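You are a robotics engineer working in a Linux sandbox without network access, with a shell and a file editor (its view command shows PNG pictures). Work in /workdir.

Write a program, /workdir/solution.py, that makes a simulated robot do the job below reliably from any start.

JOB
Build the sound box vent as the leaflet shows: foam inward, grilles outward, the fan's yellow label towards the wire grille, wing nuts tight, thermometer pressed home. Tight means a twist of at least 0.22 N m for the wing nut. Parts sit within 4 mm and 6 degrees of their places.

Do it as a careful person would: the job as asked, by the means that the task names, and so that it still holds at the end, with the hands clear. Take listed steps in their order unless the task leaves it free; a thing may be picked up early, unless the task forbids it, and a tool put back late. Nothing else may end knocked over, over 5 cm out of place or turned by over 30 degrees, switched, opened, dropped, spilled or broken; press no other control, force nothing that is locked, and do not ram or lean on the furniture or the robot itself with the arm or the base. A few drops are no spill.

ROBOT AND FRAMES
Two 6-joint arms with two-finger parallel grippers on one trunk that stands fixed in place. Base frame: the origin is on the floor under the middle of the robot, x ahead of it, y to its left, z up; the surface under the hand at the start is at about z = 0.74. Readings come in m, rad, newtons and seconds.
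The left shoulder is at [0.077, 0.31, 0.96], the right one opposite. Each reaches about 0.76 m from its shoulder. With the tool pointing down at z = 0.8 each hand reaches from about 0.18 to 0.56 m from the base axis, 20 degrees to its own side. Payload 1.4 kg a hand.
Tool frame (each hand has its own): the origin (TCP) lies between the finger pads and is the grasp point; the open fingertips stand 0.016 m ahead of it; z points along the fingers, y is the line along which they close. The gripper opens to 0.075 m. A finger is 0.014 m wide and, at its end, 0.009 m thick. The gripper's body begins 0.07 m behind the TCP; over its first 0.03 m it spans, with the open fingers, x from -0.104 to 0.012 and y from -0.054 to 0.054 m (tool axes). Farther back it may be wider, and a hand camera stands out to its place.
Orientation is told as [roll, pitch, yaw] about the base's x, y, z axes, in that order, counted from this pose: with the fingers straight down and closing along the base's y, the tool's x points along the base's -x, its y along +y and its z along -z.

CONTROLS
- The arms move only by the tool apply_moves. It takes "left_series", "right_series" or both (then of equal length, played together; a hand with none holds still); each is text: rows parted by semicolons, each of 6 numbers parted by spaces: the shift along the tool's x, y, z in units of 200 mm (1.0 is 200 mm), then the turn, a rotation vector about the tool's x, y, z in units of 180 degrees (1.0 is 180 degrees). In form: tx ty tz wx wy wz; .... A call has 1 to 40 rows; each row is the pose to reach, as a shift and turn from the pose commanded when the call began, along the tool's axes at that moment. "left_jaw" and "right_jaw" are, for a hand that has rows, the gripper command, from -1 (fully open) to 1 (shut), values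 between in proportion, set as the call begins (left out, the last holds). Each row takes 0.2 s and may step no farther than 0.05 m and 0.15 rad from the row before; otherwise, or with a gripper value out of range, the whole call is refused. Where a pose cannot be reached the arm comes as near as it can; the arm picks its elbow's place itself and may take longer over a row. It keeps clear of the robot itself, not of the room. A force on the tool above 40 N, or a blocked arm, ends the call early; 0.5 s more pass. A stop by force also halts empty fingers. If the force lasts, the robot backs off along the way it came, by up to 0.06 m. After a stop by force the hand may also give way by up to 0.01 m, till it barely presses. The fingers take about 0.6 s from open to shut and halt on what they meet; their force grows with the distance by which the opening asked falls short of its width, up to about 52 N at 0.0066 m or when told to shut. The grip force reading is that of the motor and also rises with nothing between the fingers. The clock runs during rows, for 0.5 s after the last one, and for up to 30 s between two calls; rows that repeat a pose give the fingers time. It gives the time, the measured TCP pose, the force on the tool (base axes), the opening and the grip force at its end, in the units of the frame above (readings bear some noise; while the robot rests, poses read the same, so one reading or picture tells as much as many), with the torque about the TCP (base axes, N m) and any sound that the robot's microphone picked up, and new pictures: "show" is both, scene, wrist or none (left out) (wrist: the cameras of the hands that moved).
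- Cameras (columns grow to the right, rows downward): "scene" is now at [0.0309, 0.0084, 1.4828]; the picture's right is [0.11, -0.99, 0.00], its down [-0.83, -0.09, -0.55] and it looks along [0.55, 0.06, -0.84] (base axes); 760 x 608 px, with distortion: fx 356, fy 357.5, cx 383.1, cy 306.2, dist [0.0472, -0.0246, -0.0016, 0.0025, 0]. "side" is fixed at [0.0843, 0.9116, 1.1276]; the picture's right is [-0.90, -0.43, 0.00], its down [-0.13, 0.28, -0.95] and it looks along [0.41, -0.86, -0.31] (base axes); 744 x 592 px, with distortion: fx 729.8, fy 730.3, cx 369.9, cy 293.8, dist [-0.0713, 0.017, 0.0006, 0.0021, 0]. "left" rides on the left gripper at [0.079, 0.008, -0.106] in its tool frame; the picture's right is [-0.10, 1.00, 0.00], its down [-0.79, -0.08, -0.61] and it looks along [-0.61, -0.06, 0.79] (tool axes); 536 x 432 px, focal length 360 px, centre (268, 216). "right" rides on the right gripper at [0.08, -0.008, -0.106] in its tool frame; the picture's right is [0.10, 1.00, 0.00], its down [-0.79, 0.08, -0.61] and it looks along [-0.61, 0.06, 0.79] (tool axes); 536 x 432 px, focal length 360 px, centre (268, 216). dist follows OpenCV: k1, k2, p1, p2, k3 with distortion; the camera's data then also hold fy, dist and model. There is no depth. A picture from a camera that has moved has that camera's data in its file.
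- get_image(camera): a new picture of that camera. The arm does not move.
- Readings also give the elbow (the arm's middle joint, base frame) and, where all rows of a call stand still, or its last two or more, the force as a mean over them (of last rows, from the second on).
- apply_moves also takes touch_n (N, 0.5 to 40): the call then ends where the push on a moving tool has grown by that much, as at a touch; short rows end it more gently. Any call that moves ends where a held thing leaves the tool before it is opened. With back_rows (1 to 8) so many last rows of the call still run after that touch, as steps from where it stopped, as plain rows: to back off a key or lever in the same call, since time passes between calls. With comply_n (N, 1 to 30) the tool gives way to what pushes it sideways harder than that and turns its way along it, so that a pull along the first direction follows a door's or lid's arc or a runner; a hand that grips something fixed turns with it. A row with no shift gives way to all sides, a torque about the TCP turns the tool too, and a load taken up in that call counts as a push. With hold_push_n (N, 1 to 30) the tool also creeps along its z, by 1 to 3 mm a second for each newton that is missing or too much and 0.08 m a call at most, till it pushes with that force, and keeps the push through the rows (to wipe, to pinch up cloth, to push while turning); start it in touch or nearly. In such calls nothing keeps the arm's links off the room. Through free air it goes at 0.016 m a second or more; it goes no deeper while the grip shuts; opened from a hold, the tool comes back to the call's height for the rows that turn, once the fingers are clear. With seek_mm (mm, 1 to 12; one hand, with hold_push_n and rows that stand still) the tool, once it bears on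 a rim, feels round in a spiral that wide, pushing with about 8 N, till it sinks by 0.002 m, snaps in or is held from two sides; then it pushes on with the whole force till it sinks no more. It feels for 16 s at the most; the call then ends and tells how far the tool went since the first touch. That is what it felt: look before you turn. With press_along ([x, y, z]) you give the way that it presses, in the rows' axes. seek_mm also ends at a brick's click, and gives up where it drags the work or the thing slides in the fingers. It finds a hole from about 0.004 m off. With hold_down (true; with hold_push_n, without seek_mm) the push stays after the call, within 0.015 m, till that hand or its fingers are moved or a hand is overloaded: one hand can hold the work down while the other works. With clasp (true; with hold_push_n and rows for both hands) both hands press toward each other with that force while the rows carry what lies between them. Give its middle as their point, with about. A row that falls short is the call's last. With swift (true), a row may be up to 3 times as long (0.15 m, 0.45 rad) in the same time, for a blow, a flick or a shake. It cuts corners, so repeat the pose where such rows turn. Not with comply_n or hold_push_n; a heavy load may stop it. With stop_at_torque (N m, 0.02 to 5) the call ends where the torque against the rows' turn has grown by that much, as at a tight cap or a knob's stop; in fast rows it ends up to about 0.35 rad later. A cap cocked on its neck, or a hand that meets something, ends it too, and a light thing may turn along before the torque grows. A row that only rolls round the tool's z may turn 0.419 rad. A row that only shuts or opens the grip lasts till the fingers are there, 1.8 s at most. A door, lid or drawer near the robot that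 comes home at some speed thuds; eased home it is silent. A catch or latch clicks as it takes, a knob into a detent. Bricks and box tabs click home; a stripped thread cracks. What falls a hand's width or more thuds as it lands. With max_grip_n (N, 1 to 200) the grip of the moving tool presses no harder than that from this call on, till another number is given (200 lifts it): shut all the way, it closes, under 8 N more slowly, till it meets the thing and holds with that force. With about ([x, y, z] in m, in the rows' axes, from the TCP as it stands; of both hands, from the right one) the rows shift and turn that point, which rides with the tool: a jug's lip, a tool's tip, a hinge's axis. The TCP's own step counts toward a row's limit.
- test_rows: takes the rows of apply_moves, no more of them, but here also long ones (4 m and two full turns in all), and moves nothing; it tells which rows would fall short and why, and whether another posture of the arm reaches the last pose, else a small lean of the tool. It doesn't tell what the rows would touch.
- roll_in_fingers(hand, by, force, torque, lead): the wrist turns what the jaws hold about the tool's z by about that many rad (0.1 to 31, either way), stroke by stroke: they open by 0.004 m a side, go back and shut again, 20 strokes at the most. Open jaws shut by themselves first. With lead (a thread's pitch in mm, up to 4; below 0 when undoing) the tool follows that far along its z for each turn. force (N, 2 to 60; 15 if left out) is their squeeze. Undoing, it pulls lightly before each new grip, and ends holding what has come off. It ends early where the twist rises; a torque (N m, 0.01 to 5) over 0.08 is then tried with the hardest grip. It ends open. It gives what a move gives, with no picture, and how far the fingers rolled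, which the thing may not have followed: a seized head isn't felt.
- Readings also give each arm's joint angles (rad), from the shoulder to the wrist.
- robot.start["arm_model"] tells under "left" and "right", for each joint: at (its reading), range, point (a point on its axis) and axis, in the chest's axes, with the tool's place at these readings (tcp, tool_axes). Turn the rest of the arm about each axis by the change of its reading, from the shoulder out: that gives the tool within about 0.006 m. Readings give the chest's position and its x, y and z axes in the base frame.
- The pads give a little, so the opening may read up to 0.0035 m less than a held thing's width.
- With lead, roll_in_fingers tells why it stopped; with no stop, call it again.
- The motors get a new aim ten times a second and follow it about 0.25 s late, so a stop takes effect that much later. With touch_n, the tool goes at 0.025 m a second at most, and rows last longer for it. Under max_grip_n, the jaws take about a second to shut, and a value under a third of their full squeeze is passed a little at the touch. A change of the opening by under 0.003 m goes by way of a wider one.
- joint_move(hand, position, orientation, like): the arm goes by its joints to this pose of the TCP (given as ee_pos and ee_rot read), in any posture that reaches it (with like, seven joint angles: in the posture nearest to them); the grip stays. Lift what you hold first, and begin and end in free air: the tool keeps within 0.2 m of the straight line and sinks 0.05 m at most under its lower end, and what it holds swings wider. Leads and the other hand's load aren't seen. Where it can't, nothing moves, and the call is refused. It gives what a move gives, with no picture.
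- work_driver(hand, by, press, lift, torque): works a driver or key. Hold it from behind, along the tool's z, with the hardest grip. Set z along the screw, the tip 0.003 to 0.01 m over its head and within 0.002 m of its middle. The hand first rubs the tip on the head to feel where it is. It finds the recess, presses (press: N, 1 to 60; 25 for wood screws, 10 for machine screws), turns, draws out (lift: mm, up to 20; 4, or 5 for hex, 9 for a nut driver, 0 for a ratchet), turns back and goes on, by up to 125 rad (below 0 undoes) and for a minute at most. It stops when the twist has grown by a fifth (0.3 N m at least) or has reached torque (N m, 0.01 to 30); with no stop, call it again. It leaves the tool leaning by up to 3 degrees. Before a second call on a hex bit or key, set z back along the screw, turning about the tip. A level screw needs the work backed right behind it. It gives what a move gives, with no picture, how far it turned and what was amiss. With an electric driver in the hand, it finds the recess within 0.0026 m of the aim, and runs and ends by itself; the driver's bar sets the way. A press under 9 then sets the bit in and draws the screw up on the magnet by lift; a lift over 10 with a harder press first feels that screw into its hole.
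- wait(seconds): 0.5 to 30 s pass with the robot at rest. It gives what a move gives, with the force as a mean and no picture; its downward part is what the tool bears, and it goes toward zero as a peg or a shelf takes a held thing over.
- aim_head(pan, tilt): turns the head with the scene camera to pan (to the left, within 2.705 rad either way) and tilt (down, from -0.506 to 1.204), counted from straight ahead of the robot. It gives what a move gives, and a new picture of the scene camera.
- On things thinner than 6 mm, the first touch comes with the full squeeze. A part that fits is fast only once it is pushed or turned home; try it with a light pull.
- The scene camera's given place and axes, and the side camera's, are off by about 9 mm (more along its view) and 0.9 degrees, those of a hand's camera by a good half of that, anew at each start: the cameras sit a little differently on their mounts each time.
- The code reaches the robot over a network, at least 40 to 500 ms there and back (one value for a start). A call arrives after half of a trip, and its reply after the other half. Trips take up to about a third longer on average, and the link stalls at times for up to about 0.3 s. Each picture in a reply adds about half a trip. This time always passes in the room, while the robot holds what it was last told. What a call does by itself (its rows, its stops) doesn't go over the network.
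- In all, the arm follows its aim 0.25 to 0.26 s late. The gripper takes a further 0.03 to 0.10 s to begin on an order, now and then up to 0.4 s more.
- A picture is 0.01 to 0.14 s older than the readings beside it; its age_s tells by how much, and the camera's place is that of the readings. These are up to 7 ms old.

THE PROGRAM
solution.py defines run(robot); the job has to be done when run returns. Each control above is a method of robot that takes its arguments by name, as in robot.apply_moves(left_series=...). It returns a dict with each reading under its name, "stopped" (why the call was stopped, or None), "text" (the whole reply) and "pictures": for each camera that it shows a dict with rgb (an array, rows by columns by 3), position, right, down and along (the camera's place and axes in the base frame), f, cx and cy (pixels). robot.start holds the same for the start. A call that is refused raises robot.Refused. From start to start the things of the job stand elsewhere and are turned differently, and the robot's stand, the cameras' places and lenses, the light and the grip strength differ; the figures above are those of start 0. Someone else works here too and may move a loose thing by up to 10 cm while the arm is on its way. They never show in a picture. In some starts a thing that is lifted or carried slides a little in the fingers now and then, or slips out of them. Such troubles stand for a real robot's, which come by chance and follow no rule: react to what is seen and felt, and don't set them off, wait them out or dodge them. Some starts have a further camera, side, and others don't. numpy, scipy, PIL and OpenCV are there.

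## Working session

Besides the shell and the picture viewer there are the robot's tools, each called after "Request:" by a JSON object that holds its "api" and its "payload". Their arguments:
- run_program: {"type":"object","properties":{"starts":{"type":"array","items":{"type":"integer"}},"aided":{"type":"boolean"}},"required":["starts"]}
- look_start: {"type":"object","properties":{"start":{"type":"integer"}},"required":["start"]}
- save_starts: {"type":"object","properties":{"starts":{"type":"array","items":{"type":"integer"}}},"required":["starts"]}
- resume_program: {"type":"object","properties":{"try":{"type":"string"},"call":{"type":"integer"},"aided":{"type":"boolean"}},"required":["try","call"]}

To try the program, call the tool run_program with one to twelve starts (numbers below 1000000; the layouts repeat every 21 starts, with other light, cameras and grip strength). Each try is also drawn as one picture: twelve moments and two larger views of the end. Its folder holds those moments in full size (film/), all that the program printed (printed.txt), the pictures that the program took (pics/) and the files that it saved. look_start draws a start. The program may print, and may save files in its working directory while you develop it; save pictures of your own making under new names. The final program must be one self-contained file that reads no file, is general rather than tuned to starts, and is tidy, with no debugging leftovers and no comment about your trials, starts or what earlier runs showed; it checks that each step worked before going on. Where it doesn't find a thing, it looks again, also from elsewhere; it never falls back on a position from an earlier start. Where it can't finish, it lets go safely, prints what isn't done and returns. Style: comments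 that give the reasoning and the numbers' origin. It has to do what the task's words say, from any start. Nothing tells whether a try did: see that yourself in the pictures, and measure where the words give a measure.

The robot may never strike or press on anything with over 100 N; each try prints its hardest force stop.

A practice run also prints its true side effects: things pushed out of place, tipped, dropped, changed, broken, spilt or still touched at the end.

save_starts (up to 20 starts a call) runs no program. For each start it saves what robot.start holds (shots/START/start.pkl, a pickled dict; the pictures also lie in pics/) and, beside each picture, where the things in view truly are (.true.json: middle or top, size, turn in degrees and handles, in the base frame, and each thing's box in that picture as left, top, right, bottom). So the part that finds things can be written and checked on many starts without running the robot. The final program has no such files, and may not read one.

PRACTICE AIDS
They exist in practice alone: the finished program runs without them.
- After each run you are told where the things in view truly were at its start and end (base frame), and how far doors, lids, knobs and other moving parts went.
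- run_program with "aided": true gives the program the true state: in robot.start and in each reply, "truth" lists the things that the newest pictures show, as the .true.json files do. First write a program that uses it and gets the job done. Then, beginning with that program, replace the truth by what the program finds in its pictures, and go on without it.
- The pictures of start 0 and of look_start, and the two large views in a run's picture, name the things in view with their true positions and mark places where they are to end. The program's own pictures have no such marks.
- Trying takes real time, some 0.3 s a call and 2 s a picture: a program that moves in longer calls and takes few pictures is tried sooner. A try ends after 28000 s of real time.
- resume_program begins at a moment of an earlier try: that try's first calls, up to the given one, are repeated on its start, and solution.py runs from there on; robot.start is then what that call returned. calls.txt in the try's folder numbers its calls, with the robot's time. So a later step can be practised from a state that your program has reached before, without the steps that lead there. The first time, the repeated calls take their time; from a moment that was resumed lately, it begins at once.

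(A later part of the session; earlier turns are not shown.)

```bash
cd /workdir; grep -v "^      @\|glance" runs/027_start159/out.txt | cut -c1-200 | head -120
```

```text
== step 0  call 0 cpu 0.70 t 0
   find rack False 1.96 (0.38 43502.61 20641.63) (2.26 0.82 0.80 -0.01 0.65 0.66) 2160 [571.4 344.7 748.7] [-0.0 0.0 1.0] 3.33
   find leaflet False 2.34 (0.82 17413.05 21381.59) (2.32 0.99 1.01 0.94 0.96 -0.25 1.27 2.30 2.33 1.21 2.31 2.33 2.34 1.45) 9312 [919.0 8.2 874.8] [0.4 0.0 0.9] 1.36
   find tray False 2.89 (0.71 22927.81 10362.26) (3.19 1.09 0.93 1.72 0.62 1.81 1.88 2.47 1.84) 48192 [611.1 -305.7 758.7] [-0.0 -0.0 1.0] -1.20
   find floor False 3.35 (0.77 26888.53 11968.49) (3.65 3.09 1.48 1.24 0.14 1.00 3.09) 37584 [463.6 -2.8 806.6] [0.0 -0.0 1.0] -87.54
   find lid False 3.52 (0.83 16609.96 7365.17) (3.82 3.76 2.22 2.04 1.96 1.85 3.76) 25344 [696.7 31.0 754.0] [-0.0 0.0 1.0] -84.74
   find fan False 2.48 (0.65 2702.39 1664.25) (2.31 2.38 2.39 2.33 2.48 2.39 2.37) 10010 [446.5 -239.6 752.0] [-1.0 -0.1 0.0] -86.90
   find baffle False 2.94 (0.74 2323.99 1212.33) (3.17 3.24 1.21 2.41 1.41 2.29 2.17 3.16) 15582 [492.1 519.6 787.4] [-0.0 -0.0 1.0] 114.08
   find baffle False 1.95 (0.77 536.89 1011.91) (2.45 2.40 2.44 2.39 0.91 1.02 1.41 2.43) 10542 [457.0 314.1 805.4] [-0.0 -0.0 1.0] 4.35
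   find baffle False 2.03 (0.79 442.69 858.92) (2.50 2.50 0.39 0.96 1.13 0.98 1.54 2.53) 8958 [559.9 320.4 805.9] [0.0 0.0 1.0] 4.88
   find thermometer False 1.66 (0.57 300.20 260.83) (1.07 1.58 1.44 1.49 1.66 0.65) 92160 [695.1 -497.5 761.9] [-0.8 0.7 0.0] -131.02
== step 1  call 4 cpu 32.04 t 4.60
   loosened after 0.16 0.51
== step 2  call 14 cpu 39.05 t 72.40
  plan drag [462.8 -4.4] 0.008 60 ([405.0 5.6 -90.0])
  plan floor ((left [0.0 -74.0 9.0] [0.0 0.0 -1.0] table405,6,-90)) 18.95 2 0
   confirm floor 1 0.79 71896.35 0.96 [-0.0 0.0 0.0] [-0.1 0.0 0.0]
   width 0.0221 0.0221 grip off [0.3 0.2 1.2] [0.0 -0.0 -0.3]
   confirm floor 1 0.66 78765.79 0.77 [0.0 0.0 -0.0] [-0.1 0.0 0.0]
   truth floor [402.0 -19.0 807.0] -93.00 0 belief off [9.1 20.4 -0.7]
== step 6 (fan 0) call 29 cpu 41.83 t 105.30
   find fan False 2.38 (0.60 30859.56 18058.22) (2.78 2.70 2.84 2.72 2.88) 3673 [447.3 -242.9 752.9] [1.0 0.1 -0.0] 93.10
   truth fan [431.0 -265.0 752.0] 91.00 90 belief off [16.3 22.1 0.9]
  plan stand up fan right 19 0.62 [383.3 -241.8 759.3 466.8 -243.2 820.3] [0.6 -0.0 -0.8]
   confirm fan 1 0.66 12778.76 0.92 [-0.6 -0.9 -0.4] [0.1 -0.1 0.1]
   !! 37 stopped stopped in row 4 (right hand): the force on the tool passed its limit at 40 N (the readings are from after the stop); the commanded pose is now the me
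   stroked [1.9 1.5 0.6] [-2.9 0.2 0.6]
   find fan False 2.71 (0.71 27039.27 15106.44) (2.32 2.28 2.57 2.71 2.37) 3169 [452.5 -244.2 753.1] [-1.0 0.0 -0.0] -91.53
   truth fan [446.0 -266.0 752.0] 86.00 90 belief off [6.5 21.8 1.1]
  plan stand up fan right 13 0.54 [390.9 -243.1 759.3 466.9 -244.5 820.9] [0.6 -0.0 -0.8]
   confirm fan 1 0.70 13984.36 0.93 [2.4 -1.1 -5.1] [-0.2 -1.4 0.1]
   stroked [-1.6 2.7 -0.1] [-2.8 0.0 0.2]
   loosened after 0.35 0.41
   find fan False 3.20 (0.86 22035.93 11900.66) (2.63 2.72 2.90 3.20 2.55) 2233 [453.2 -243.6 752.3] [-0.0 -1.0 0.0] 177.97
   find fan False 2.92 (0.72 30345.40 16453.95) (2.90 2.96 2.98 2.88 3.42) 3745 [466.2 -243.8 752.0] [1.0 -0.0 0.0] 87.99
   truth fan [450.0 -266.0 752.0] 86.00 90 belief off [16.2 22.2 0.0]
  plan stand up fan right 13 0.40 [404.5 -242.4 759.3 467.1 -243.8 821.1] [0.6 -0.0 -0.8]
   loosened after 0.50 0.49
   confirm fan 1 0.61 15096.78 0.93 [-2.1 -0.2 -4.8] [0.3 0.3 0.2]
   stroked [-0.3 0.0 1.7] [-2.9 0.3 0.5]
   find fan False 2.97 (0.73 29617.98 16136.30) (2.57 2.64 2.94 2.97 2.51) 3313 [453.0 -244.0 752.9] [0.0 1.0 0.0] 178.24
   truth fan [450.0 -266.0 752.0] 86.00 90 belief off [3.0 22.0 0.9]
  plan stand up fan right 16 0.54 [391.5 -242.6 759.3 467.6 -244.3 820.7] [0.6 -0.0 -0.8]
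   confirm fan 1 0.65 14168.36 0.95 [-7.3 -0.9 -1.8] [0.2 -0.8 0.5]
   stroked [-0.8 1.6 -0.2] [-3.2 -0.3 1.3]
   find fan False 2.87 (0.77 29766.07 16478.74) (2.87 1.18 0.44 1.45 2.46) 3385 [453.7 -245.0 752.7] [-1.0 0.0 -0.0] -91.59
   truth fan [455.0 -266.0 752.0] 85.00 90 belief off [-1.3 21.0 0.7]
  plan stand up fan right 13 0.53 [392.3 -243.6 759.3 467.5 -245.3 820.2] [0.6 -0.0 -0.8]
   loosened after 0.45 0.44
   confirm fan 1 0.68 13233.31 0.93 [2.2 -0.5 -9.9] [-0.4 -1.6 -0.2]
   stroked [-0.7 1.5 0.0] [-2.6 0.6 1.2]
   loosened after 0.14 0.77
   find fan False 3.12 (0.87 30113.89 16523.65) (3.03 3.12 3.09 1.75 2.44) 3241 [454.2 -245.5 753.3] [-1.0 0.0 -0.0] -91.37
   truth fan [459.0 -266.0 752.0] 85.00 90 belief off [-4.8 20.5 1.3]
  plan stand up fan right 13 0.52 [392.9 -244.1 759.3 467.2 -245.8 821.0] [0.6 -0.0 -0.8]
   loosened after 0.48 0.49
   confirm fan 1 0.48 11618.19 0.85 [1.0 -1.5 -15.4] [-0.1 -2.6 -0.1]
   confirm fan 4 0.51 11456.35 0.89 [0.1 -2.1 -17.2] [-0.2 -1.8 -0.7]
   stroked [-0.6 2.5 -1.1] [-3.7 0.5 0.3]
   loosened after 0.23 0.66
   find fan False 2.54 (0.65 27037.92 14690.18) (2.19 2.45 2.42 2.54 2.05) 3529 [449.5 -244.8 751.0] [0.0 1.0 -0.0] 178.36
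   truth fan [464.0 -267.0 752.0] 85.00 90 belief off [-14.5 22.2 -1.0]
  plan stand up fan right 17 0.58 [388.1 -243.4 759.3 467.3 -245.2 823.0] [0.6 -0.0 -0.8]
   loosened after 0.48 0.44
   confirm fan 1 0.1 16268.27 0.55 [-2.5 0.1 -1.7] [-0.1 2.5 -0.2]
   confirm fan 4 0.55 10086.67 0.91 [-29.5 -0.5 0.6] [0.1 -3.6 -0.6]
   stroked [2.0 1.3 -0.6] [-3.1 1.2 0.2]
   loosened after 0.19 0.75
   find fan False 3.08 (0.82 26351.43 14226.63) (3.07 2.93 1.88 3.08 2.50) 3673 [453.1 -246.2 752.6] [-0.0 -1.0 -0.0] -1.64
   truth fan [466.0 -266.0 752.0] 84.00 90 belief off [-12.9 19.8 0.6]
  plan stand up fan right 13 0.53 [391.7 -244.8 759.3 467.2 -246.5 822.3] [0.6 -0.0 -0.8]
   loosened after 0.40 0.41
   confirm fan 1 0.24 13124.71 0.80 [14.1 1.1 -2.1] [-0.3 0.7 -0.8]
   confirm fan 4 0.51 11065.94 0.94 [28.2 -1.4 -4.5] [1.2 0.4 0.1]
   stroked [1.0 1.5 -1.8] [-3.5 -0.7 0.0]
   loosened after 0.16 0.57
   find fan False 2.82 (0.69 23360.44 12390.40) (2.29 2.55 2.23 2.82 2.27) 3025 [451.4 -246.1 753.5] [0.0 1.0 -0.0] 177.91
   truth fan [468.0 -267.0 752.0] 84.00 90 belief off [-16.6 20.9 1.5]
  plan stand up fan right 16 0.56 [389.7 -244.7 759.3 467.2 -246.5 821.7] [0.6 -0.0 -0.8]
   confirm fan 1 0.23 12186.64 0.74 [-13.7 0.7 -0.1] [-0.4 -1.6 0.4]
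   confirm fan 4 0.53 9403.41 0.90 [-31.3 -2.4 2.2] [0.7 -4.5 -1.2]
   stroked [0.8 1.4 -1.8] [-2.2 0.2 0.5]
   loosened after 0.05477 0.12
   find fan False 0.16 (0.38 24114.03 25322.03) (1.16 0.86 0.65 0.89 0.88) 4681 [506.8 -251.3 790.1] [-0.1 -1.0 -0.0] -4.96
   find fan False 2.30 (0.76 1176.68 980.17) (1.18 0.75 2.30 1.75 0.83 1.80 1.64) 3315 [492.4 -241.0 753.0] [1.0 -0.1 -0.0] -94.79
   loosened after 0.30 0.30
   find fan False 2.55 (0.76 13918.39 9305.28) (2.94 2.90 2.82 3.05 2.98) 3169 [488.0 -239.6 757.0] [-0.1 -1.0 -0.1] -3.09
   truth fan [476.0 -265.0 752.0] 83.00 90 belief off [12.0 25.4 5.0]
  plan stand up fan right 13 0.18 [425.4 -238.2 759.3 467.1 -239.1 822.0] [0.6 -0.0 -0.8]
   loosened after 0.33 0.34
   confirm fan 1 0.42 17563.78 0.77 [-5.6 -0.6 -2.5] [-0.1 2.7 -0.0]
   confirm fan 4 0.51 15196.85 0.92 [4.5 -6.2 0.7] [-0.7 0.7 1.7]
   stroked [0.5 0.4 -1.1] [-1.9 0.6 0.1]
   find fan False 0.45 (0.26 8644.58 16134.66) (-0.39 0.20 0.75 0.37 0.30) 3673 [505.4 -233.6 817.5] [0.0 -0.0 1.0] 85.64
   loosened after 0.46 0.46
   find fan False 1.61 (0.58 7343.51 5588.14) (1.35 1.61 1.53 0.62 0.77) 2881 [465.7 -240.0 752.7] [-1.0 0.1 0.0] 85.37
   loosened after 0.27 0.28
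   find fan False 2.11 (0.50 17841.26 9606.40) (1.87 1.16 1.45 0.57 2.11) 3241 [488.3 -244.2 752.4] [1.0 -0.1 -0.0] 84.91
   truth fan [476.0 -265.0 752.0] 83.00 90 belief off [12.3 20.8 0.4]
  plan stand up fan right 13 0.17 [424.6 -242.7 759.3 466.8 -243.7 822.9] [0.6 -0.0 -0.8]
   loosened after 0.33 0.34
   confirm fan 1 0.74 12362.22 0.93 [1.8 -0.0 0.3] [-0.1 -0.1 -0.1]
   stroked [-0.2 1.3 -0.4] [-2.1 -0.3 1.2]
   loosened after 0.14 0.23
   find fan False 0.77 (0.24 15673.29 14517.65) (0.78 0.59 1.07 0.38 0.85) 4969 [516.9 -236.4 818.5] [0.0 -0.0 1.0] 85.18
FAILED 6 ^^^^^^^^^^^
  File "solution.py", line 1859, in examine
                     ~~~~~~~~~~~^^^^^^^^^^^^
    picture = self.rig.picture(arm.name)
  File "solution.py", line 984, in picture
    data = self.call("get_image", camera=camera)["pictures"][camera]
           ~~~~~~~~~^^^^^^^^^^^^^^^^^^^^^^^^^^^^
  File "solution.py", line 977, in call
    reply = getattr(self.robot, control)(**arguments)
  File "solution.py", line 2455, in f
    if s.t > s.cap: raise RuntimeError('step takes too long')
                    ^^^^^^^^^^^^^^^^^^^^^^^^^^^^^^^^^^^^^^^^^
RuntimeError: step takes too long

== step 8 (louvre 0) call 149 cpu 155.89 t 530.90
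```

View /workdir/runs/027_start159/film.png

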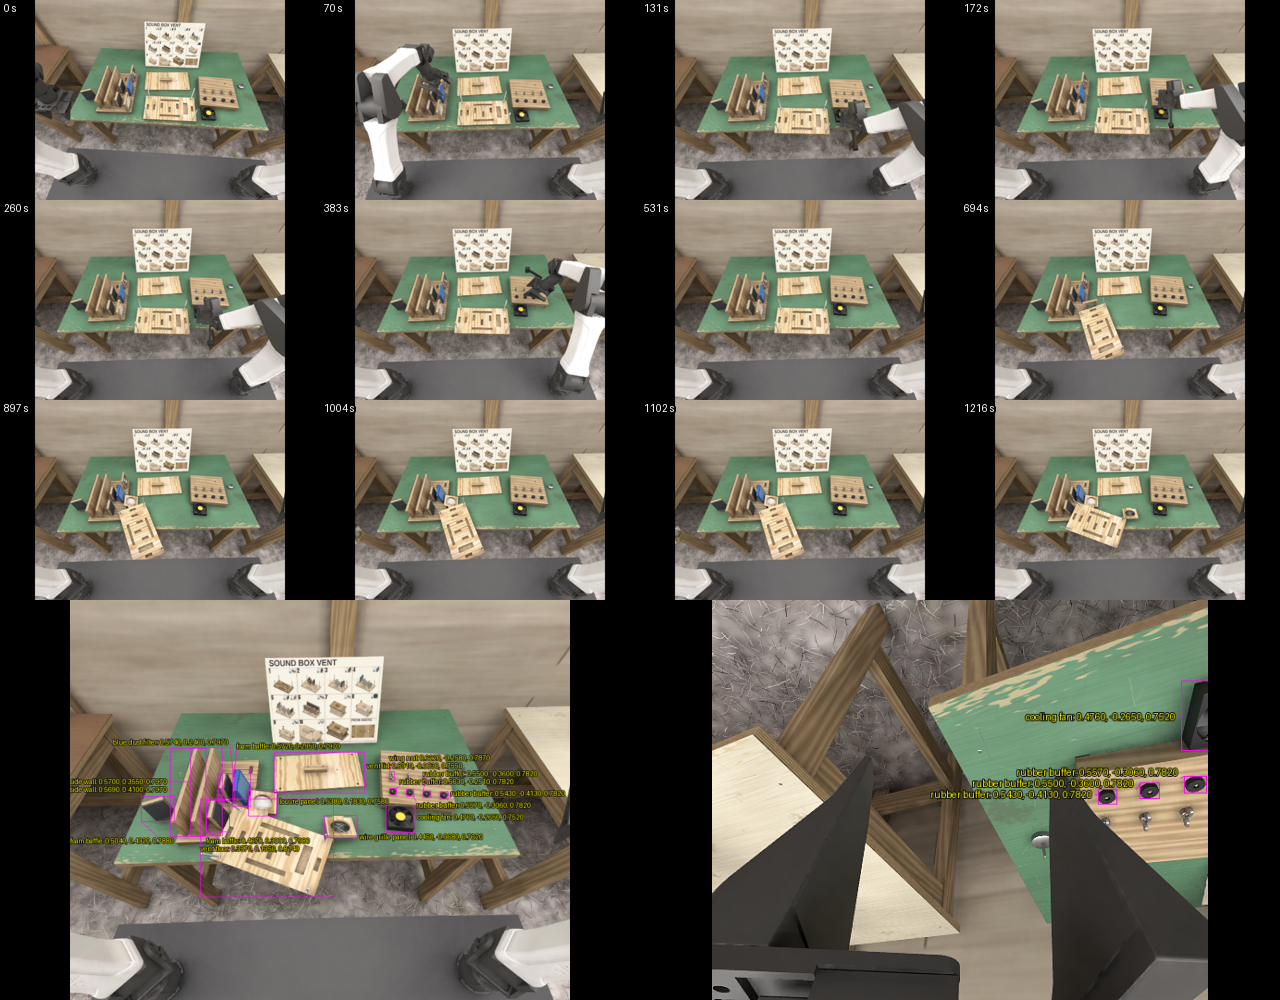

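```bash
cd /workdir; grep -v "^      @" runs/027_start159/out.txt | awk '/== step 8/{f=1} f' | cut -c1-170 | head -50
```

```text
== step 8 (louvre 0) call 149 cpu 155.89 t 530.90
  plan louvre ((left [0.0 1.5 73.0] [-0.3 -0.0 -1.0] floor464,31,90) (left [0.0 1.5 73.0] [-0.1 -0.0 -1.0] floor408,141,-0)) 6.10 3 0
   glance left 0.39 0.55 [4.3 13.5 -2.9] [0.6 -2.0 0.1]
   confirm louvre 1 0.57 12275.50 0.91 [0.7 0.8 -0.1] [0.2 0.2 -0.1]
   width 0.0139 0.01502 grip off [-0.2 -0.4 1.4] [-0.1 0.5 0.1]
   glance left 0.31 0.65 [6.1 -8.0 1.8] [-1.3 0.4 0.5]
   confirm louvre 1 0.35 14332.28 0.89 [-1.5 -1.1 -2.2] [-0.7 -0.1 -0.1]
   confirm louvre 4 0.50 14300.86 0.89 [-1.3 -1.9 -4.4] [-1.5 -1.1 0.0]
   aim [-2.9 2.3 -2.5] [0.4 0.5 -0.3]
   aim [-1.7 2.1 -1.3] [0.4 0.1 -0.3]
   aim [0.1 1.7 -2.0] [0.1 0.0 -0.1]
   down 9.39 [-2.6 -0.2 11.6] [3.1 7.2 -0.2] [2.7 -0.2 -0.2]
   down 3.44 [1.9 -3.0 5.5] [2.8 6.7 -0.4] [3.0 -2.3 5.9]
   down 7.09 [7.8 -2.6 7.4] [-1.0 1.0 -0.0] [-2.9 2.2 -1.0]
   down 1.08 [6.4 -2.3 0.8] [-0.7 -0.8 0.3] [-4.2 3.5 1.0]
   glance left 0.41 0.59 [4.2 -5.3 0.6] [-0.4 0.1 0.0]
   confirm louvre 1 0.48 8407.01 0.90 [0.5 0.8 -1.0] [0.7 0.3 0.6]
   confirm louvre 4 0.51 8532.07 0.91 [1.4 1.1 -0.6] [0.9 0.5 0.5]
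   lies [0.5 0.7 -1.0] [0.7 0.3 0.6]
   truth louvre [458.0 18.0 794.0] -92.00 2 belief off [5.2 12.1 -0.9]
  plan louvre ((left [0.0 1.5 73.0] [-0.1 -0.0 -1.0] floor409,140,-0)) 3.49 2 0
   glance left 0.48 0.77 [-4.2 7.6 -1.4] [1.4 1.0 0.6]
   confirm louvre 1 0.46 10223.34 0.92 [0.9 -0.4 -0.0] [-0.8 0.6 -1.6]
   confirm louvre 4 0.71 9826.49 0.95 [9.8 -0.6 -0.4] [-0.8 -0.8 -0.2]
   glance left 0.55 0.77 [-2.4 3.7 0.9] [-0.4 -0.0 -0.0]
   confirm louvre 1 0.73 7386.17 0.97 [0.6 0.1 0.0] [-0.1 -0.5 -0.1]
   width 0.0144 0.01502 grip off [-0.1 -0.6 1.1] [-0.1 -0.0 -0.1]
   loosened after 0.16 0.16
   glance left 0.37 0.16 [0.0 0.0 0.0] [0.0 0.0 0.0]
   confirm louvre 1 0.61 12538.08 0.93 [1.2 -0.6 1.0] [-0.4 -0.7 0.1]
  TROUBLE the place does not show 184
   find rack False 2.58 (0.56 41836.86 19629.86) (3.08 0.84 0.79 0.93) 2257 [566.3 351.0 749.1] [-0.0 0.0 1.0] 3.84
   find tray False 3.11 (0.72 18431.20 8275.37) (3.41 1.84 1.98 2.10 2.14 2.65 1.93) 12337 [648.8 -313.8 758.7] [-0.0 -0.0 1.0] -4.78
   find floor False 1.32 (0.40 15987.97 14568.26) (1.51 0.96 0.28 0.42 1.62) 1921 [355.1 140.4 806.4] [0.0 0.0 1.0] -152.39
   find lid False 3.46 (0.81 16840.86 7388.23) (3.96 3.89 1.98 1.78 3.89) 11329 [697.9 27.9 754.0] [-0.0 -0.0 1.0] -84.67
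  plan louvre ((left [-0.4 1.6 71.0] [-0.2 0.0 -1.0] floor479,205,-62)) 2.72 2 0
   loosened after 0.34 0.34
   glance left 0.44 0.34 [7.5 -2.0 9.8] [-0.9 -1.3 0.7]
   confirm louvre 1 0.39 12090.64 0.91 [-3.0 -0.5 -2.3] [-0.4 1.7 0.1]
   confirm louvre 4 0.46 11925.82 0.91 [-2.9 -1.5 -2.7] [-1.3 1.6 -0.1]
   aim [-2.6 4.3 9.2] [0.1 1.0 0.3]
   aim [-2.2 3.6 8.7] [-0.2 0.8 -0.1]
   aim [-1.6 3.3 8.7] [-0.2 0.7 0.0]
   down 22.42 [-1.7 -0.0 24.4] [0.4 -6.7 0.4] [1.3 -1.2 17.9]
   down 22.12 [1.0 1.0 24.4] [0.7 -7.6 -0.2] [-2.8 0.3 15.2]
   down 25.13 [2.3 5.5 25.8] [1.6 -2.3 -0.1] [-2.2 -1.0 12.5]
   down 25.50 [4.3 7.0 25.7] [2.2 -0.8 -0.0] [-4.2 -1.1 14.5]
   loosened after 0.35 0.35
   glance left 0.51 0.35 [5.4 -0.7 -2.8] [-0.3 -0.2 -0.0]
   confirm louvre 1 0.48 12040.58 0.90 [-0.1 -0.3 -0.0] [-0.2 0.1 -0.0]
```

```bash
cd /workdir; grep -v "^      @" runs/027_start148/out.txt | awk '/== step 8/{f=1} f' | grep -v "glance" | cut -c1-190
```

```text
== step 8 (louvre 0) call 38 cpu 49.35 t 111.10
  plan louvre ((left [0.0 1.5 73.0] [-0.1 -0.0 -1.0] floor426,77,90) (left [0.0 1.5 73.0] [-0.1 -0.0 -1.0] floor369,187,0)) 5.80 3 0
   confirm louvre 1 0.79 8766.51 0.91 [0.5 0.1 -0.0] [-0.3 0.0 0.0]
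   width 0.0139 0.01502 grip off [-1.3 0.5 -0.4] [-0.1 -0.2 -0.2]
   confirm louvre 1 0.57 14208.70 0.89 [-0.9 -0.7 -0.8] [-0.5 -0.2 0.0]
   aim [2.9 -0.5 -0.3] [-0.4 -0.1 0.0]
   aim [2.2 1.0 0.6] [-0.3 0.1 -0.3]
   aim [0.9 1.2 -1.0] [-0.1 0.0 -0.1]
   down 5.81 [0.3 0.1 7.9] [3.1 -7.1 0.2] [-0.8 1.6 1.1]
   down 0.16 [-7.0 -0.7 0.5] [-0.2 -1.0 0.1] [3.3 -1.6 1.2]
   down 1.08 [-6.2 -1.0 0.9] [-0.5 0.6 -0.2] [2.9 -3.4 2.1]
   confirm louvre 1 0.61 8771.28 0.90 [-1.2 -0.2 1.4] [-0.0 -0.6 -0.3]
   lies [-1.2 -0.2 1.4] [-0.0 -0.6 -0.3]
   truth louvre [432.0 73.0 794.0] -90.00 1 belief off [-7.3 3.1 2.0]
  plan louvre ((left [0.0 1.5 73.0] [-0.1 -0.0 -1.0] floor369,187,0)) 3.33 2 0
   confirm louvre 1 0.66 9030.40 0.93 [-2.3 -0.2 -0.1] [-0.3 -0.9 0.2]
   width 0.0139 0.01502 grip off [-1.1 -1.5 0.6] [0.2 -0.0 -0.1]
   confirm louvre 1 0.42 12671.73 0.85 [-4.6 -0.3 -1.9] [-0.5 2.8 0.2]
   confirm louvre 4 0.60 11922.22 0.91 [-4.2 -1.6 -5.5] [-1.2 -1.1 0.4]
   aim [0.3 0.3 -1.9] [-0.2 -0.0 -0.1]
   down 5.26 [2.9 -1.3 7.5] [-0.5 -7.5 0.2] [-0.7 -0.1 -0.1]
   down 0.11 [1.3 -0.6 0.8] [-0.0 -2.3 -0.1] [-1.0 0.7 1.5]
   down -0.42 [1.6 -0.7 -0.3] [0.2 -0.4 -0.3] [-3.4 0.0 1.9]
   confirm louvre 1 0.51 7364.23 0.98 [0.6 -0.3 -0.4] [-0.1 -0.5 -0.4]
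   confirm louvre 4 0.60 6966.32 0.97 [0.8 -1.3 -0.4] [-1.1 -0.7 -0.7]
   lies [0.8 -1.3 -0.4] [-1.1 -0.7 -0.7]
   truth louvre [377.0 191.0 795.0] 180.00 0 belief off [-6.3 -2.9 -0.7]
== step 9 (grille 0) call 80 cpu 60.97 t 194.20
  plan grille ((left [33.0 1.5 73.0] [-0.5 -0.0 -0.8] floor371,-93,-180)) 4.46 2 0
   confirm grille 1 0.77 6697.41 0.96 [0.5 -0.5 -0.1] [-0.2 0.0 0.1]
   width 0.0135 0.01502 grip off [0.5 -0.8 0.2] [0.1 0.2 -0.2]
   confirm grille 1 0.37 5055.33 0.86 [-2.5 -1.0 0.7] [-0.6 0.6 0.2]
   confirm grille 4 0.49 5222.05 0.88 [-7.7 -2.0 3.3] [-0.8 6.5 1.2]
   aim [0.6 0.3 -1.4] [0.1 0.1 0.1]
   down 12.24 [-2.9 0.3 14.6] [-0.2 7.9 -0.3] [-1.3 -0.9 6.8]
   down 2.52 [-6.3 3.9 5.0] [1.4 8.1 0.3] [-1.5 2.7 -0.3]
   down 2.54 [-2.0 3.6 3.4] [0.7 2.9 0.9] [-1.0 3.6 0.7]
   down 3.94 [-2.8 3.3 4.3] [0.4 1.1 -0.0] [-2.2 3.4 1.9]
   confirm grille 1 0.71 5603.67 0.98 [-0.1 -0.5 0.0] [-0.1 0.1 -0.2]
   lies [-0.1 -0.5 0.0] [-0.1 0.1 -0.2]
   truth grille [375.0 -92.0 795.0] 0 0 belief off [-7.1 -1.8 -0.3]
== step 12  call 100 cpu 65.80 t 234.70
   inspect louvre (0.75 0.75) [0.4 0.6 0.3] [0.6 -0.3 0.1]
   inspect grille (0.76 0.80) [-0.2 0.8 1.5] [1.3 0.5 -0.2]
   find lid False 3.51 (0.86 138000.89 58871.97) (4.01 3.86 2.44 2.47 3.86) 11137 [635.2 47.9 754.2] [-0.0 0.0 1.0] -89.95
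   truth lid [640.0 50.0 755.0] -90.00 0 belief off [-4.8 -2.1 -0.8]
  plan drag [635.2 47.9] 0.008 53 ([550.0 67.9 -90.1])
  plan lid ((left [-5.1 -3.5 28.5] [0.1 0.4 -0.9] table550,68,-90)) 27.40 2 0
   confirm lid 1 0.76 109483.40 0.94 [0.1 0.0 0.0] [-0.0 0.0 -0.1]
   width 0.0269 0.02585 grip off [1.6 -3.5 -4.5] [0.6 0.2 0.1]
   !! 113 stopped stopped in row 8 (left hand): the held thing left the tool; the commanded pose is now the measured one
   confirm lid 1 0.83 63870.31 0.96 [0.0 0.0 -0.0] [-0.0 0.0 -0.0]
   truth lid [610.0 59.0 755.0] -90.00 0 belief off [-6.0 -2.8 -0.8]
  plan lid ((left [-3.0 0.0 32.0] [0.5 0.0 -0.8] floor368,47,-90)) 8.03 2 8.00
  plan lid ((left [1.8 0.0 35.2] [0.5 0.0 -0.9] floor368,47,-90)) 7.89 2 12.00
   confirm lid 1 0.75 94340.73 0.95 [-0.1 0.0 -0.0] [-0.1 -0.0 0.1]
  TROUBLE the hand is held up on its way to the lid 124
   find lid False 3.20 (0.83 147243.99 62572.46) (3.70 3.56 2.58 1.96 3.56) 10369 [603.9 56.4 753.6] [0.0 0.0 1.0] -89.78
   truth lid [610.0 59.0 755.0] -90.00 0 belief off [-6.1 -2.6 -1.4]
  plan lid ((left [-3.0 0.0 32.0] [0.5 0.0 -0.8] floor368,47,-90)) 7.93 2 8.00
   confirm lid 1 0.67 102201.30 0.93 [0.0 0.0 -0.0] [-0.0 0.0 -0.0]
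   width 0.0225 0.0204 grip off [4.8 -6.0 -2.8] [1.0 0.7 0.7]
   loosened after 0 0
   confirm lid 1 0.60 112295.71 0.89 [-0.2 -0.1 2.5] [-0.6 -0.9 -0.0]
   confirm lid 1 0.76 26591.33 0.88 [3.4 -0.2 1.3] [0.7 -0.0 0.2]
   aim [-2.3 1.5 -3.7] [-0.4 -0.5 -0.1]
   aim [-0.6 0.9 -7.2] [-0.4 -0.6 -0.4]
   aim [-0.1 1.0 -5.8] [-0.3 -0.4 -0.1]
   down 17.41 [-1.7 -2.5 17.4] [0.1 0.2 0.1] [1.3 0.2 -1.0]
   down -0.84 [-0.4 -2.5 -0.8] [0.5 -0.7 0.1] [0.7 2.0 5.6]
   confirm lid 1 0.69 92412.87 0.81 [0.0 -0.0 -0.0] [-0.0 0.0 0.0]
   lies [0.1 -0.0 -0.4] [-0.1 0.2 0.2]
   truth lid [373.0 50.0 858.0] -90.00 0 belief off [-4.5 -2.8 -1.0]
== step 25  call 153 cpu 87.93 t 348.70
   find thermometer False 1.79 (0.41 1794.28 851.66) (1.44 1.63 1.79 1.24) 3960 [433.3 -401.0 760.7] [-0.2 -1.0 -0.1] -12.29
   find thermometer False 1.57 (0.53 2446.61 2252.85) (1.57 0.53 0.88 0.26) 5161 [421.6 -423.4 758.8] [0.7 0.7 -0.1] 134.90
  plan thermometer ((right [-6.2 20.3 5.6] [-0.0 -1.0 0.0] table395,-475,160) (right [0.0 4.1 14.7] [0.0 -0.4 -0.9] lid368,-24,-150)) 9.64 5 0
   confirm thermometer 1 0.49 2885.59 0.83 [-0.4 0.6 0.1] [-0.4 -0.4 1.4]
   confirm thermometer 4 0.48 2860.43 0.83 [-0.4 0.7 0.2] [-0.7 -0.2 1.3]
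   width 0.0113 0.0113 grip off [0.0 0.0 -0.1] [-0.0 -0.1 -0.0]
   in hand 1.78 (0.49 5304.48 4017.45) (1.78 0.15 0.12 0.41 0.08 -0.07) [-0.9 0.2 0.7] [-0.9 -0.7 0.9]
   confirm thermometer 1 0.49 4008.71 0.80 [0.0 0.0 0.0] [-0.1 -0.0 0.3]
   confirm thermometer 4 0.49 4011.78 0.79 [0.0 0.0 0.0] [-0.1 -0.0 1.0]
   down -0.69 [-0.6 0.6 -2.6] [0.3 -0.1 -0.3] [0.5 -0.9 3.8]
   confirm thermometer 1 0.53 3147.89 0.82 [0.1 -0.7 1.2] [0.1 -1.0 -0.6]
   confirm thermometer 4 0.53 3107.36 0.83 [0.1 -0.6 1.1] [0.6 -1.2 -0.5]
   lies [-0.5 0.3 -0.5] [0.1 -1.0 -0.6]
  plan thermometer ((right [0.0 4.1 14.7] [0.0 -0.4 -0.9] lid368,-24,-150)) 5.76 5 0
   loosened after 0 0
   confirm thermometer 1 0.76 7106.28 0.95 [0.1 0.3 -0.4] [-0.0 0.1 0.0]
   width 0.0377 0.0395 grip off [-0.3 1.9 -0.7] [-0.4 -0.0 0.3]
   in hand 2.77 (0.60 18772.09 8613.67) (2.77 2.61 2.33 2.54 2.03 1.94) [-0.3 2.5 0.9] [13.1 2.6 0.5]
   confirm thermometer 1 0.60 8568.91 0.98 [0.1 0.0 -0.3] [0.8 -0.3 -0.4]
   confirm thermometer 1 0.69 1436.06 0.84 [2.2 -1.7 -1.2] [-9.4 -2.1 0.1]
   aim [2.1 -0.6 0.3] [-0.5 -0.4 -0.1]
   aim [1.8 0.6 0.2] [-0.1 -0.2 -0.3]
   aim [2.1 -1.2 0.2] [-0.3 -0.2 0.2]
   down 17.67 [-0.4 -1.5 17.7] [-0.2 0.3 0.4] [-0.2 -0.2 1.1]
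   down 1.77 [-0.8 -3.1 1.8] [-0.6 0.5 0.5] [-0.2 -0.2 2.1]
   confirm thermometer 1 0.60 5823.99 0.96 [-0.4 -0.7 1.2] [0.1 0.0 -0.0]
   lies [-0.4 -0.7 1.2] [0.1 0.0 -0.0]
   !! 206 heard snap
   pushed [0.8 0.2 -1.5] [1.4 0.3 12.4]
   confirm thermometer 1 0.56 3584.42 0.75 [-0.2 0.1 2.1] [-0.4 -0.2 0.0]
   lies [71.8 0.1 11.1]
== end call 212 t 489.50
```

```bash
cd /workdir; cat > tmp/lg.py <<'EOF'
import pickle,sys,glob,numpy as np
np.set_printoptions(suppress=True,precision=1,linewidth=200)
L=pickle.load(open(glob.glob('/workdir/runs/%s*'%sys.argv[1])[0]+'/log.pkl','rb')); h=sys.argv[4]
for n,name,k,o in L:
    if int(sys.argv[2])<=n<=int(sys.argv[3]):
        if h+'_ee_pos' in o and name!='get_image': print(n,name,o['t'],len(k.get(h+'_series','').split(';')),k.get(h+'_jaw'),np.array(o[h+'_ee_pos'])*1e3,np.degrees(o[h+'_ee_rot']),o[h+'_wrist_force'],o[h+'_grip_width'],o.get('stopped') or '',[o[q] for q in o if 'heard' in q])
        else:
            print(n,name,k.get('camera'),[(t['name'],t['centre'],t['yaw'],t['tilt']) for t in o.get('truth',[]) if len(sys.argv)>5 and any(w in t['name'] for w in sys.argv[5].split(','))])
EOF
python tmp/lg.py 027_start159 166 186 left floor,louvre; ls runs/027_start159/film
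```

```text
166 apply_moves 564.6 16 None [465.4  29.4 836.5] [ -7.9 -24.2 -91.2] [3.0, -2.3, 5.9] 0.0138  []
167 apply_moves 568.7 17 None [459.3  28.5 838.1] [ -3.8 -18.4 -92.6] [-2.9, 2.2, -1.0] 0.0138  []
168 apply_moves 570.5 6 None [459.   25.1 831.2] [ -4.2 -16.5 -92.2] [-4.2, 3.5, 1.0] 0.0138  []
169 apply_moves 571.4 1 None [459.3  25.4 831.6] [ -4.2 -16.5 -92.1] [1.1, -0.9, 0.9] 0.0138  []
170 apply_moves 572.7 2 -0.034666666666666845 [459.5  25.5 831.6] [ -4.1 -16.5 -92.1] [1.9, -0.8, 0.7] 0.0387  []
171 apply_moves 574.4 5 None [459.1  25.8 872.2] [ -3.7 -16.9 -92.3] [-1.0, 0.4, -1.2] 0.0387  []
172 get_image left [('vent floor', [0.402, -0.019, 0.807], -93.0, 0), ('louvre panel', [0.458, 0.018, 0.794], -92.0, 2)]
173 apply_moves 584.8 38 -0.06720000000000015 [444.9  27.3 870.1] [ 1.9  8.8 87.1] [-0.4, -0.5, 0.9] 0.0396  []
174 get_image left [('vent floor', [0.402, -0.019, 0.807], -93.0, 0), ('louvre panel', [0.458, 0.018, 0.794], -92.0, 2)]
175 apply_moves 588.0 3 None [460.7  23.1 870.9] [ 2.7  7.5 86.6] [-4.0, 1.9, -0.5] 0.0396  []
176 get_image left [('vent floor', [0.402, -0.019, 0.807], -93.0, 0), ('louvre panel', [0.458, 0.018, 0.794], -92.0, 2)]
177 apply_moves 590.6 2 None [463.   21.1 862.4] [ 2.6  6.9 86.8] [1.1, 0.7, 0.2] 0.0396  []
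178 apply_moves 591.6 2 None [462.1  23.4 861.3] [ 2.8  7.1 86.8] [3.6, -2.7, -1.1] 0.0396  []
179 apply_moves 593.2 4 None [461.   22.2 830.3] [ 2.7  7.  86.8] [0.2, 0.5, 2.0] 0.0396  []
180 apply_moves 594.3 2 None [460.9  23.4 826.3] [ 2.8  7.1 86.9] [0.5, 0.0, 0.3] 0.0396  []
181 apply_moves 595.6 2 1.0 [455.2  23.5 827.9] [ 3.8  7.6 85.3] [0.5, 0.4, 4.6] 0.0144  []
182 apply_moves 597.1 4 None [454.6  24.5 839.2] [ 5.3  7.  87.2] [1.2, -0.2, -5.7] 0.0141  []
183 apply_moves 603.0 26 1.0 [416.7 121.4 864.2] [-1.9  6.7 -3. ] [2.5, -0.3, 6.0] 0.014  []
184 get_image left [('vent floor', [0.33, 0.108, 0.812], -154.0, 7), ('louvre panel', [0.423, 0.112, 0.828], 178.0, 8)]
185 apply_moves 607.0 6 None [417.4 121.  907.7] [-2.2  6.1 -3.4] [-0.3, -0.3, -1.5] 0.014  []
186 apply_moves 613.5 29 1.0 [ 251.6  476.4 1025.2] [ 0.4 -6.8 28.4] [3.0, 1.6, 0.9] 0.0137  []
00_0s.png
01_70s.png
02_131s.png
03_172s.png
04_260s.png
05_383s.png
06_531s.png
07_694s.png
08_897s.png
09_1004s.png
10_1102s.png
11_1216s.png
```

```bash
cd /workdir; cat > tmp/lifts.py <<'EOF'
import pickle,sys,glob,numpy as np
from scipy.spatial.transform import Rotation as Ro
np.set_printoptions(suppress=True,precision=1,linewidth=200)
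rows=[]
for f in sorted(glob.glob('/workdir/runs/0[12]*/log.pkl')):
    L=pickle.load(open(f,'rb'))
    if len(L[0])!=4: continue
    for (n,name,k,o),(n2,name2,k2,o2) in zip(L,L[1:]):
        for h in ('left','right'):
            if k.get(h+'_jaw')==1.0 and 'max_grip_n' in k and h+'_series' in k2 and name2=='apply_moves':
                R=Ro.from_euler('xyz',o[h+'_ee_rot']).as_matrix()@np.diag([-1,1,-1])
                r=np.array(k2[h+'_series'].split(';')[-1].split(),float); d=R@r[:3]*200
                got=(np.array(o2[h+'_ee_pos'])-o[h+'_ee_pos'])*1e3
                if d[2]>10 and np.linalg.norm(d[:2])<25: rows.append((round(o[h+'_grip_width']*1e3),d[2],got[2],d[2]-got[2],o2[h+'_wrist_force'][2],np.linalg.norm(got[:2]),f[14:27],n))
print(len(rows))
a=np.array([r[:6] for r in rows])
for w in sorted(set(a[:,0])):
    m=a[:,0]==w; print(w,m.sum(),'short',np.percentile(a[m,3],[0,50,90,100]),'fz',np.percentile(a[m,4],[0,10,50,100]),'got',np.percentile(a[m,2],[0,50,100]))
for r in sorted(rows,key=lambda r:r[4])[:14]: print(*['%.1f'%v if isinstance(v,float) else v for v in r])
EOF
python tmp/lifts.py
```

```text
146
11.0 8 short [ 7.6 24.1 34.4 42.4] fz [-2.5 -2.1 -1.4 -0.9] got [11.4 20.9 30.7]
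13.0 14 short [ 5.  16.4 23.2 28.9] fz [-3.1 -2.1 -1.7 -0.5] got [  5.5  11.2 108.3]
14.0 28 short [ 5.6 19.9 35.2 45.6] fz [-5.7 -2.4 -2.  -0.8] got [  7.2  18.1 109. ]
16.0 27 short [ 7.4 22.5 34.5 37. ] fz [-4.5 -4.1 -3.  -1.3] got [  3.2  15.9 127.3]
20.0 49 short [ 2.  13.7 27.3 41. ] fz [-2.9 -2.6 -1.8 -0.3] got [  7.3  15.8 128.7]
21.0 4 short [ 3.1  5.3 12.7 15.1] fz [-1.5 -1.5 -1.4 -1. ] got [ 9.6 15.  44.4]
22.0 7 short [ 3.8 25.9 48.4 52.1] fz [-5.  -4.5 -3.2  0.3] got [ -0.2   8.5 119.8]
24.0 6 short [18.5 23.7 30.1 36.3] fz [-2.9 -2.6 -2.2 -2. ] got [ 7.9 17.9 29.9]
37.0 1 short [25.1 25.1 25.1 25.1] fz [-1.7 -1.7 -1.7 -1.7] got [31.4 31.4 31.4]
38.0 1 short [5.5 5.5 5.5 5.5] fz [-1.1 -1.1 -1.1 -1.1] got [11.8 11.8 11.8]
59.0 1 short [44.3 44.3 44.3 44.3] fz [-2.8 -2.8 -2.8 -2.8] got [17.8 17.8 17.8]
14 56.9 11.3 45.6 -5.7 1.2 027_start159/ 181
22 58.5 12.6 45.9 -5.0 7.7 023_start119/ 598
16 48.3 19.0 29.3 -4.5 3.3 022_start98/l 250
16 39.1 17.0 22.1 -4.4 4.7 023_start108/ 241
22 35.7 9.8 25.9 -4.2 8.7 023_start108/ 350
16 32.0 10.4 21.6 -4.1 0.6 022_start98/l 297
16 33.4 13.6 19.8 -4.1 2.4 023_start108/ 276
16 49.9 15.6 34.3 -4.0 6.5 025_start133/ 206
16 24.8 17.4 7.4 -3.9 3.6 020_start55/l 20
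16 45.0 17.6 27.4 -3.8 5.5 023_start119/ 455
16 47.6 14.6 33.0 -3.8 3.5 025_start138/ 157
16 29.9 4.9 25.0 -3.7 5.7 025_start133/ 277
22 123.6 119.8 3.8 -3.6 1.8 016_start24/l 428
16 28.2 9.2 19.0 -3.5 0.9 016_start24/l 363
```

```bash
cd /workdir; cat dev/k2.py | sed -n 8,61p | cut -c1-200; ls runs/027_start159/pics | sed -n 15,30p | tr '\n' ' '; cat dev/see.py
```

```text
TALL, TAB, LID = 85, 11, 9
STUDS = [(x, y) for x in (-138, 138) for y in (-73, 73)]
STUD_TOP = 116


def slot(x, y, long, wide, across=False):
    a, b = (wide, long) if across else (long, wide)
    return box(SLOT, (x - a / 2, x + a / 2), (y - b / 2, y + b / 2), (-1, 0.02))


def panel(material, length, tab, *faces, tall=TALL):
    return Shape(box(material, length, 12, (0, tall)), box(material, tab, 12, (-TAB, 0)), *faces)


def wing(side):
    outline = [(5, 3), (5, 8.6), (9.6, 17.2), (16.8, 17.2), (18.7, 12.2), (15.1, 5.3), (9, 3)]
    return CHROME, np.array([[side * x, y, z] for x, z in outline for y in (-1.8, 1.8)], float)


# Where the leaflet puts each panel on the floor: x, y (mm) and the way its marked side faces (degrees of yaw).
SEATS = {"baffle": [(-52, 14, 90), (-2, -14, 90), (48, 14, 90)], "fan": [(98, 0, -90)], "filter": [(-100, 0, 90)],
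         "louvre": [(-140, 0, 90)], "grille": [(140, 0, -90)], "wall": [(0, 56, 180), (0, -56, 0)]}
# How the kit comes on its rack, whose shallow slots hold it 2 mm high, and on its tray.
RACKED = {"filter": [(0, 0, 0, 2)], "louvre": [(-118, 0, 180, 2)], "grille": [(118, 0, 180, 2)],
          "wall": [(0, 115, 0, 2), (0, 170, 0, 2)]}
RACK_BAFFLES = [(x, 57.3, 0, 2) for x in (-105.7, 0, 105.7)]
ON_TRAY = {kind: [(x, y, 0) for y in (82.5, 27.5, -27.5, -82.5)] for kind, x in (("buffer", -75), ("nut", -15))}
PROBE_HOLE = (72, 0)

SHAPES = {
    "floor": Shape(box(WOOD, 320, 170, (-18, 0)), slot(98, 0, 82, 27.3, True),
                   *[slot(x, y, 121.3, 13.8) for x, y, _ in SEATS["wall"]],
                   *[slot(x, y, 37.6, 13.6, True) for kind in ("baffle", "filter", "louvre", "grille") for x, y, _ in SEATS[kind]],
                   *[rod(METAL, 5.7, (0, STUD_TOP - 0.5), at, sides=8) for at in STUDS]),
    "lid": Shape(box(WOOD, 320.5, 170.5, (0.5, LID)), box(WOOD, (-49.5, 34.5), 20.4, (LID, 29)),
                 *[rod(HOLE, 8.2, (8, LID + 0.02), at, sides=8) for at in STUDS], rod(HOLE, 5.6, (8, LID + 0.02), PROBE_HOLE, sides=8)),
    "rack": Shape(box(WOOD, 332.5, (-25, 197), (-18, 0)), *[slot(x, y, 37.6, 13.6) for x, y, *_ in RACK_BAFFLES]),
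    "tray": Shape(box(WOOD, 241, 231, (-37, 0))),
    "baffle": panel(WOOD, 60, 36, *[box(DARK, 58, (6 * side, 10.5 * side), (1, 82.3)) for side in (1, -1)], tall=84.3),
    "filter": panel(BLUE, 88, 36),
    "louvre": panel(WOOD, 88, 36, rod(METAL, 74, (6, 9), (0, 42), 1), rod(OTHER, 63, (-6.02, -5), (0, 42), 1)),
    "grille": panel(WOOD, 88, 36, rod(OTHER, 72, (6, 9), (0, 42), 1), rod(OTHER, 63, (-6.02, -5), (0, 42), 1)),
    "wall": panel(WOOD, 292, 120, box(DARK, 286, (6, 10.4), (0.5, 83))),
    "fan": Shape(box(DARK, 79.8, 24.9, (-12, 67.8)), rod(YELLOW, 32, (11, 12.47), (0, 28), 1)),
    "buffer": Shape(rod(DARK, 22, (0, 8))),
    "nut": Shape(rod(CHROME, 14, (0, 9), sides=12), wing(1), wing(-1)),
    "thermometer": Shape(rod(CHROME, 39.5, (0, 11.3), sides=20), rod(DIAL, 37, (10.5, 11.32)), rod(CHROME, 4.9, (-30, 0), sides=8)),
    "leaflet": Shape(box(PAPER, 4, 414, (0, 302))),
}
LEAFLET_LEAN = 26.6 * DEG


def place(x, y, yaw=0, z=0):
    return flat_pose(x * MM, y * MM, z * MM, yaw * DEG)
009_right.json 009_right.png 014_left.json 014_left.png 018_left.json 018_left.png 022_left.json 022_left.png 037_left.json 037_left.png 041_right.json 041_right.png 044_right.json 044_right.png 053_right.json 053_right.png # see.py run scale cols n[:x0,y0,x1,y1] ...  overlays of snapshots
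exec(open('/workdir/dev/lib.py').read())
ims=[];sc=float(sys.argv[2])
for a in sys.argv[4:]:
    p=a.split(':'); r=sys.argv[1]
    if '/' in p[0]: r,p[0]=p[0].split('/')
    job,pic,arm=load_snap(r,int(p[0])); im=draw(job.world,pic,job.room.at_rest()+(arm.fingers if arm else []),sc)
    if arm: im=flip(im)
    if len(p)>1: x0,y0,x1,y1=[int(int(v)*sc) for v in p[1].split(',')]; im=im[y0:y1,x0:x1].copy()
    cv2.putText(im,p[0],(4,16),0,.6,(0,0,255),2); ims.append(im)
sheet(ims,int(sys.argv[3]),'/workdir/tmp/a.png')
```

```bash
cd /workdir; python - <<'EOF'
import cv2,numpy as np
ims=[cv2.imread('runs/027_start159/pics/%s_right.png'%n)[::-1,::-1] for n in ('041','044')]
cv2.imwrite('tmp/a.png',cv2.resize(np.hstack(ims),None,fx=1.5,fy=1.5,interpolation=cv2.INTER_CUBIC))
EOF
python tmp/lg.py 027_start159 33 50 right fan | cut -c1-200
```

```text
33 apply_moves 131.1 28 -0.1704000000000001 [ 356.8 -265.7  778.7] [ -0.3 -34.   -3.6] [0.5, -1.1, 0.9] 0.0442  []
34 get_image right [('cooling fan', [0.431, -0.265, 0.752], 91.0, 90)]
35 apply_moves 133.6 2 None [ 365.  -262.3  775.9] [  0.4 -35.6  -4.4] [-1.1, -0.8, 1.2] 0.0442  []
36 apply_moves 134.7 2 None [ 369.8 -260.3  780.8] [  1.2 -36.9  -4.4] [2.1, 1.0, -0.8] 0.0442  []
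37 apply_moves 136.5 4 None [ 364.1 -262.5  749.9] [  0.5 -35.8  -4.1] [1.1, -0.1, -1.3] 0.0442 stopped in row 4 (right hand): the force on the tool passed its limit at 40 N (the readings are from aft
38 apply_moves 143.0 29 None [ 451.2 -264.2  808.9] [  1.1 -36.1  -4. ] [-2.9, 0.2, 0.6] 0.0442  []
39 apply_moves 143.9 1 None [ 450.8 -263.8  808.9] [  1.  -35.9  -3.9] [-2.0, 0.1, 0.2] 0.0442  []
40 apply_moves 145.6 5 None [ 453.6 -263.3  843.8] [  1.  -35.9  -3.8] [0.4, 0.4, -1.2] 0.0442  []
41 apply_moves 150.6 21 -1.0 [ 518.7 -288.4  867.3] [  -3.9   22.4 -109.8] [-4.2, 1.8, 0.1] 0.0747  []
42 get_image right [('cooling fan', [0.446, -0.266, 0.752], 86.0, 90)]
43 apply_moves 161.4 27 -0.1704000000000001 [ 373.8 -257.2  784.7] [  0.4 -34.7  -4. ] [-0.6, -0.2, 0.1] 0.0437  []
44 get_image right [('cooling fan', [0.446, -0.266, 0.752], 86.0, 90)]
45 apply_moves 164.0 3 None [ 383.5 -261.7  778.5] [  0.3 -36.2  -4.9] [-2.3, 0.5, 1.1] 0.0437  []
46 apply_moves 165.5 4 None [ 381.3 -263.3  749.5] [  0.1 -35.8  -5.1] [-0.3, 1.3, 0.5] 0.0437  []
47 apply_moves 172.0 29 None [ 461.8 -266.6  812.2] [  0.9 -36.6  -5.5] [-2.8, 0.0, 0.2] 0.0437  []
48 apply_moves 172.9 1 None [ 461.6 -265.9  811.7] [  0.9 -36.5  -5.3] [-2.0, -0.2, 0.4] 0.0437  []
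49 apply_moves 174.6 5 None [ 462.8 -265.6  845.9] [  0.8 -36.3  -5.3] [-0.3, -0.7, -1.6] 0.0437  []
50 apply_moves 180.7 26 -1.0 [ 500.3 -261.2  877.3] [1.4 2.7 0.6] [-5.7, -0.8, -0.6] 0.0748  []
```

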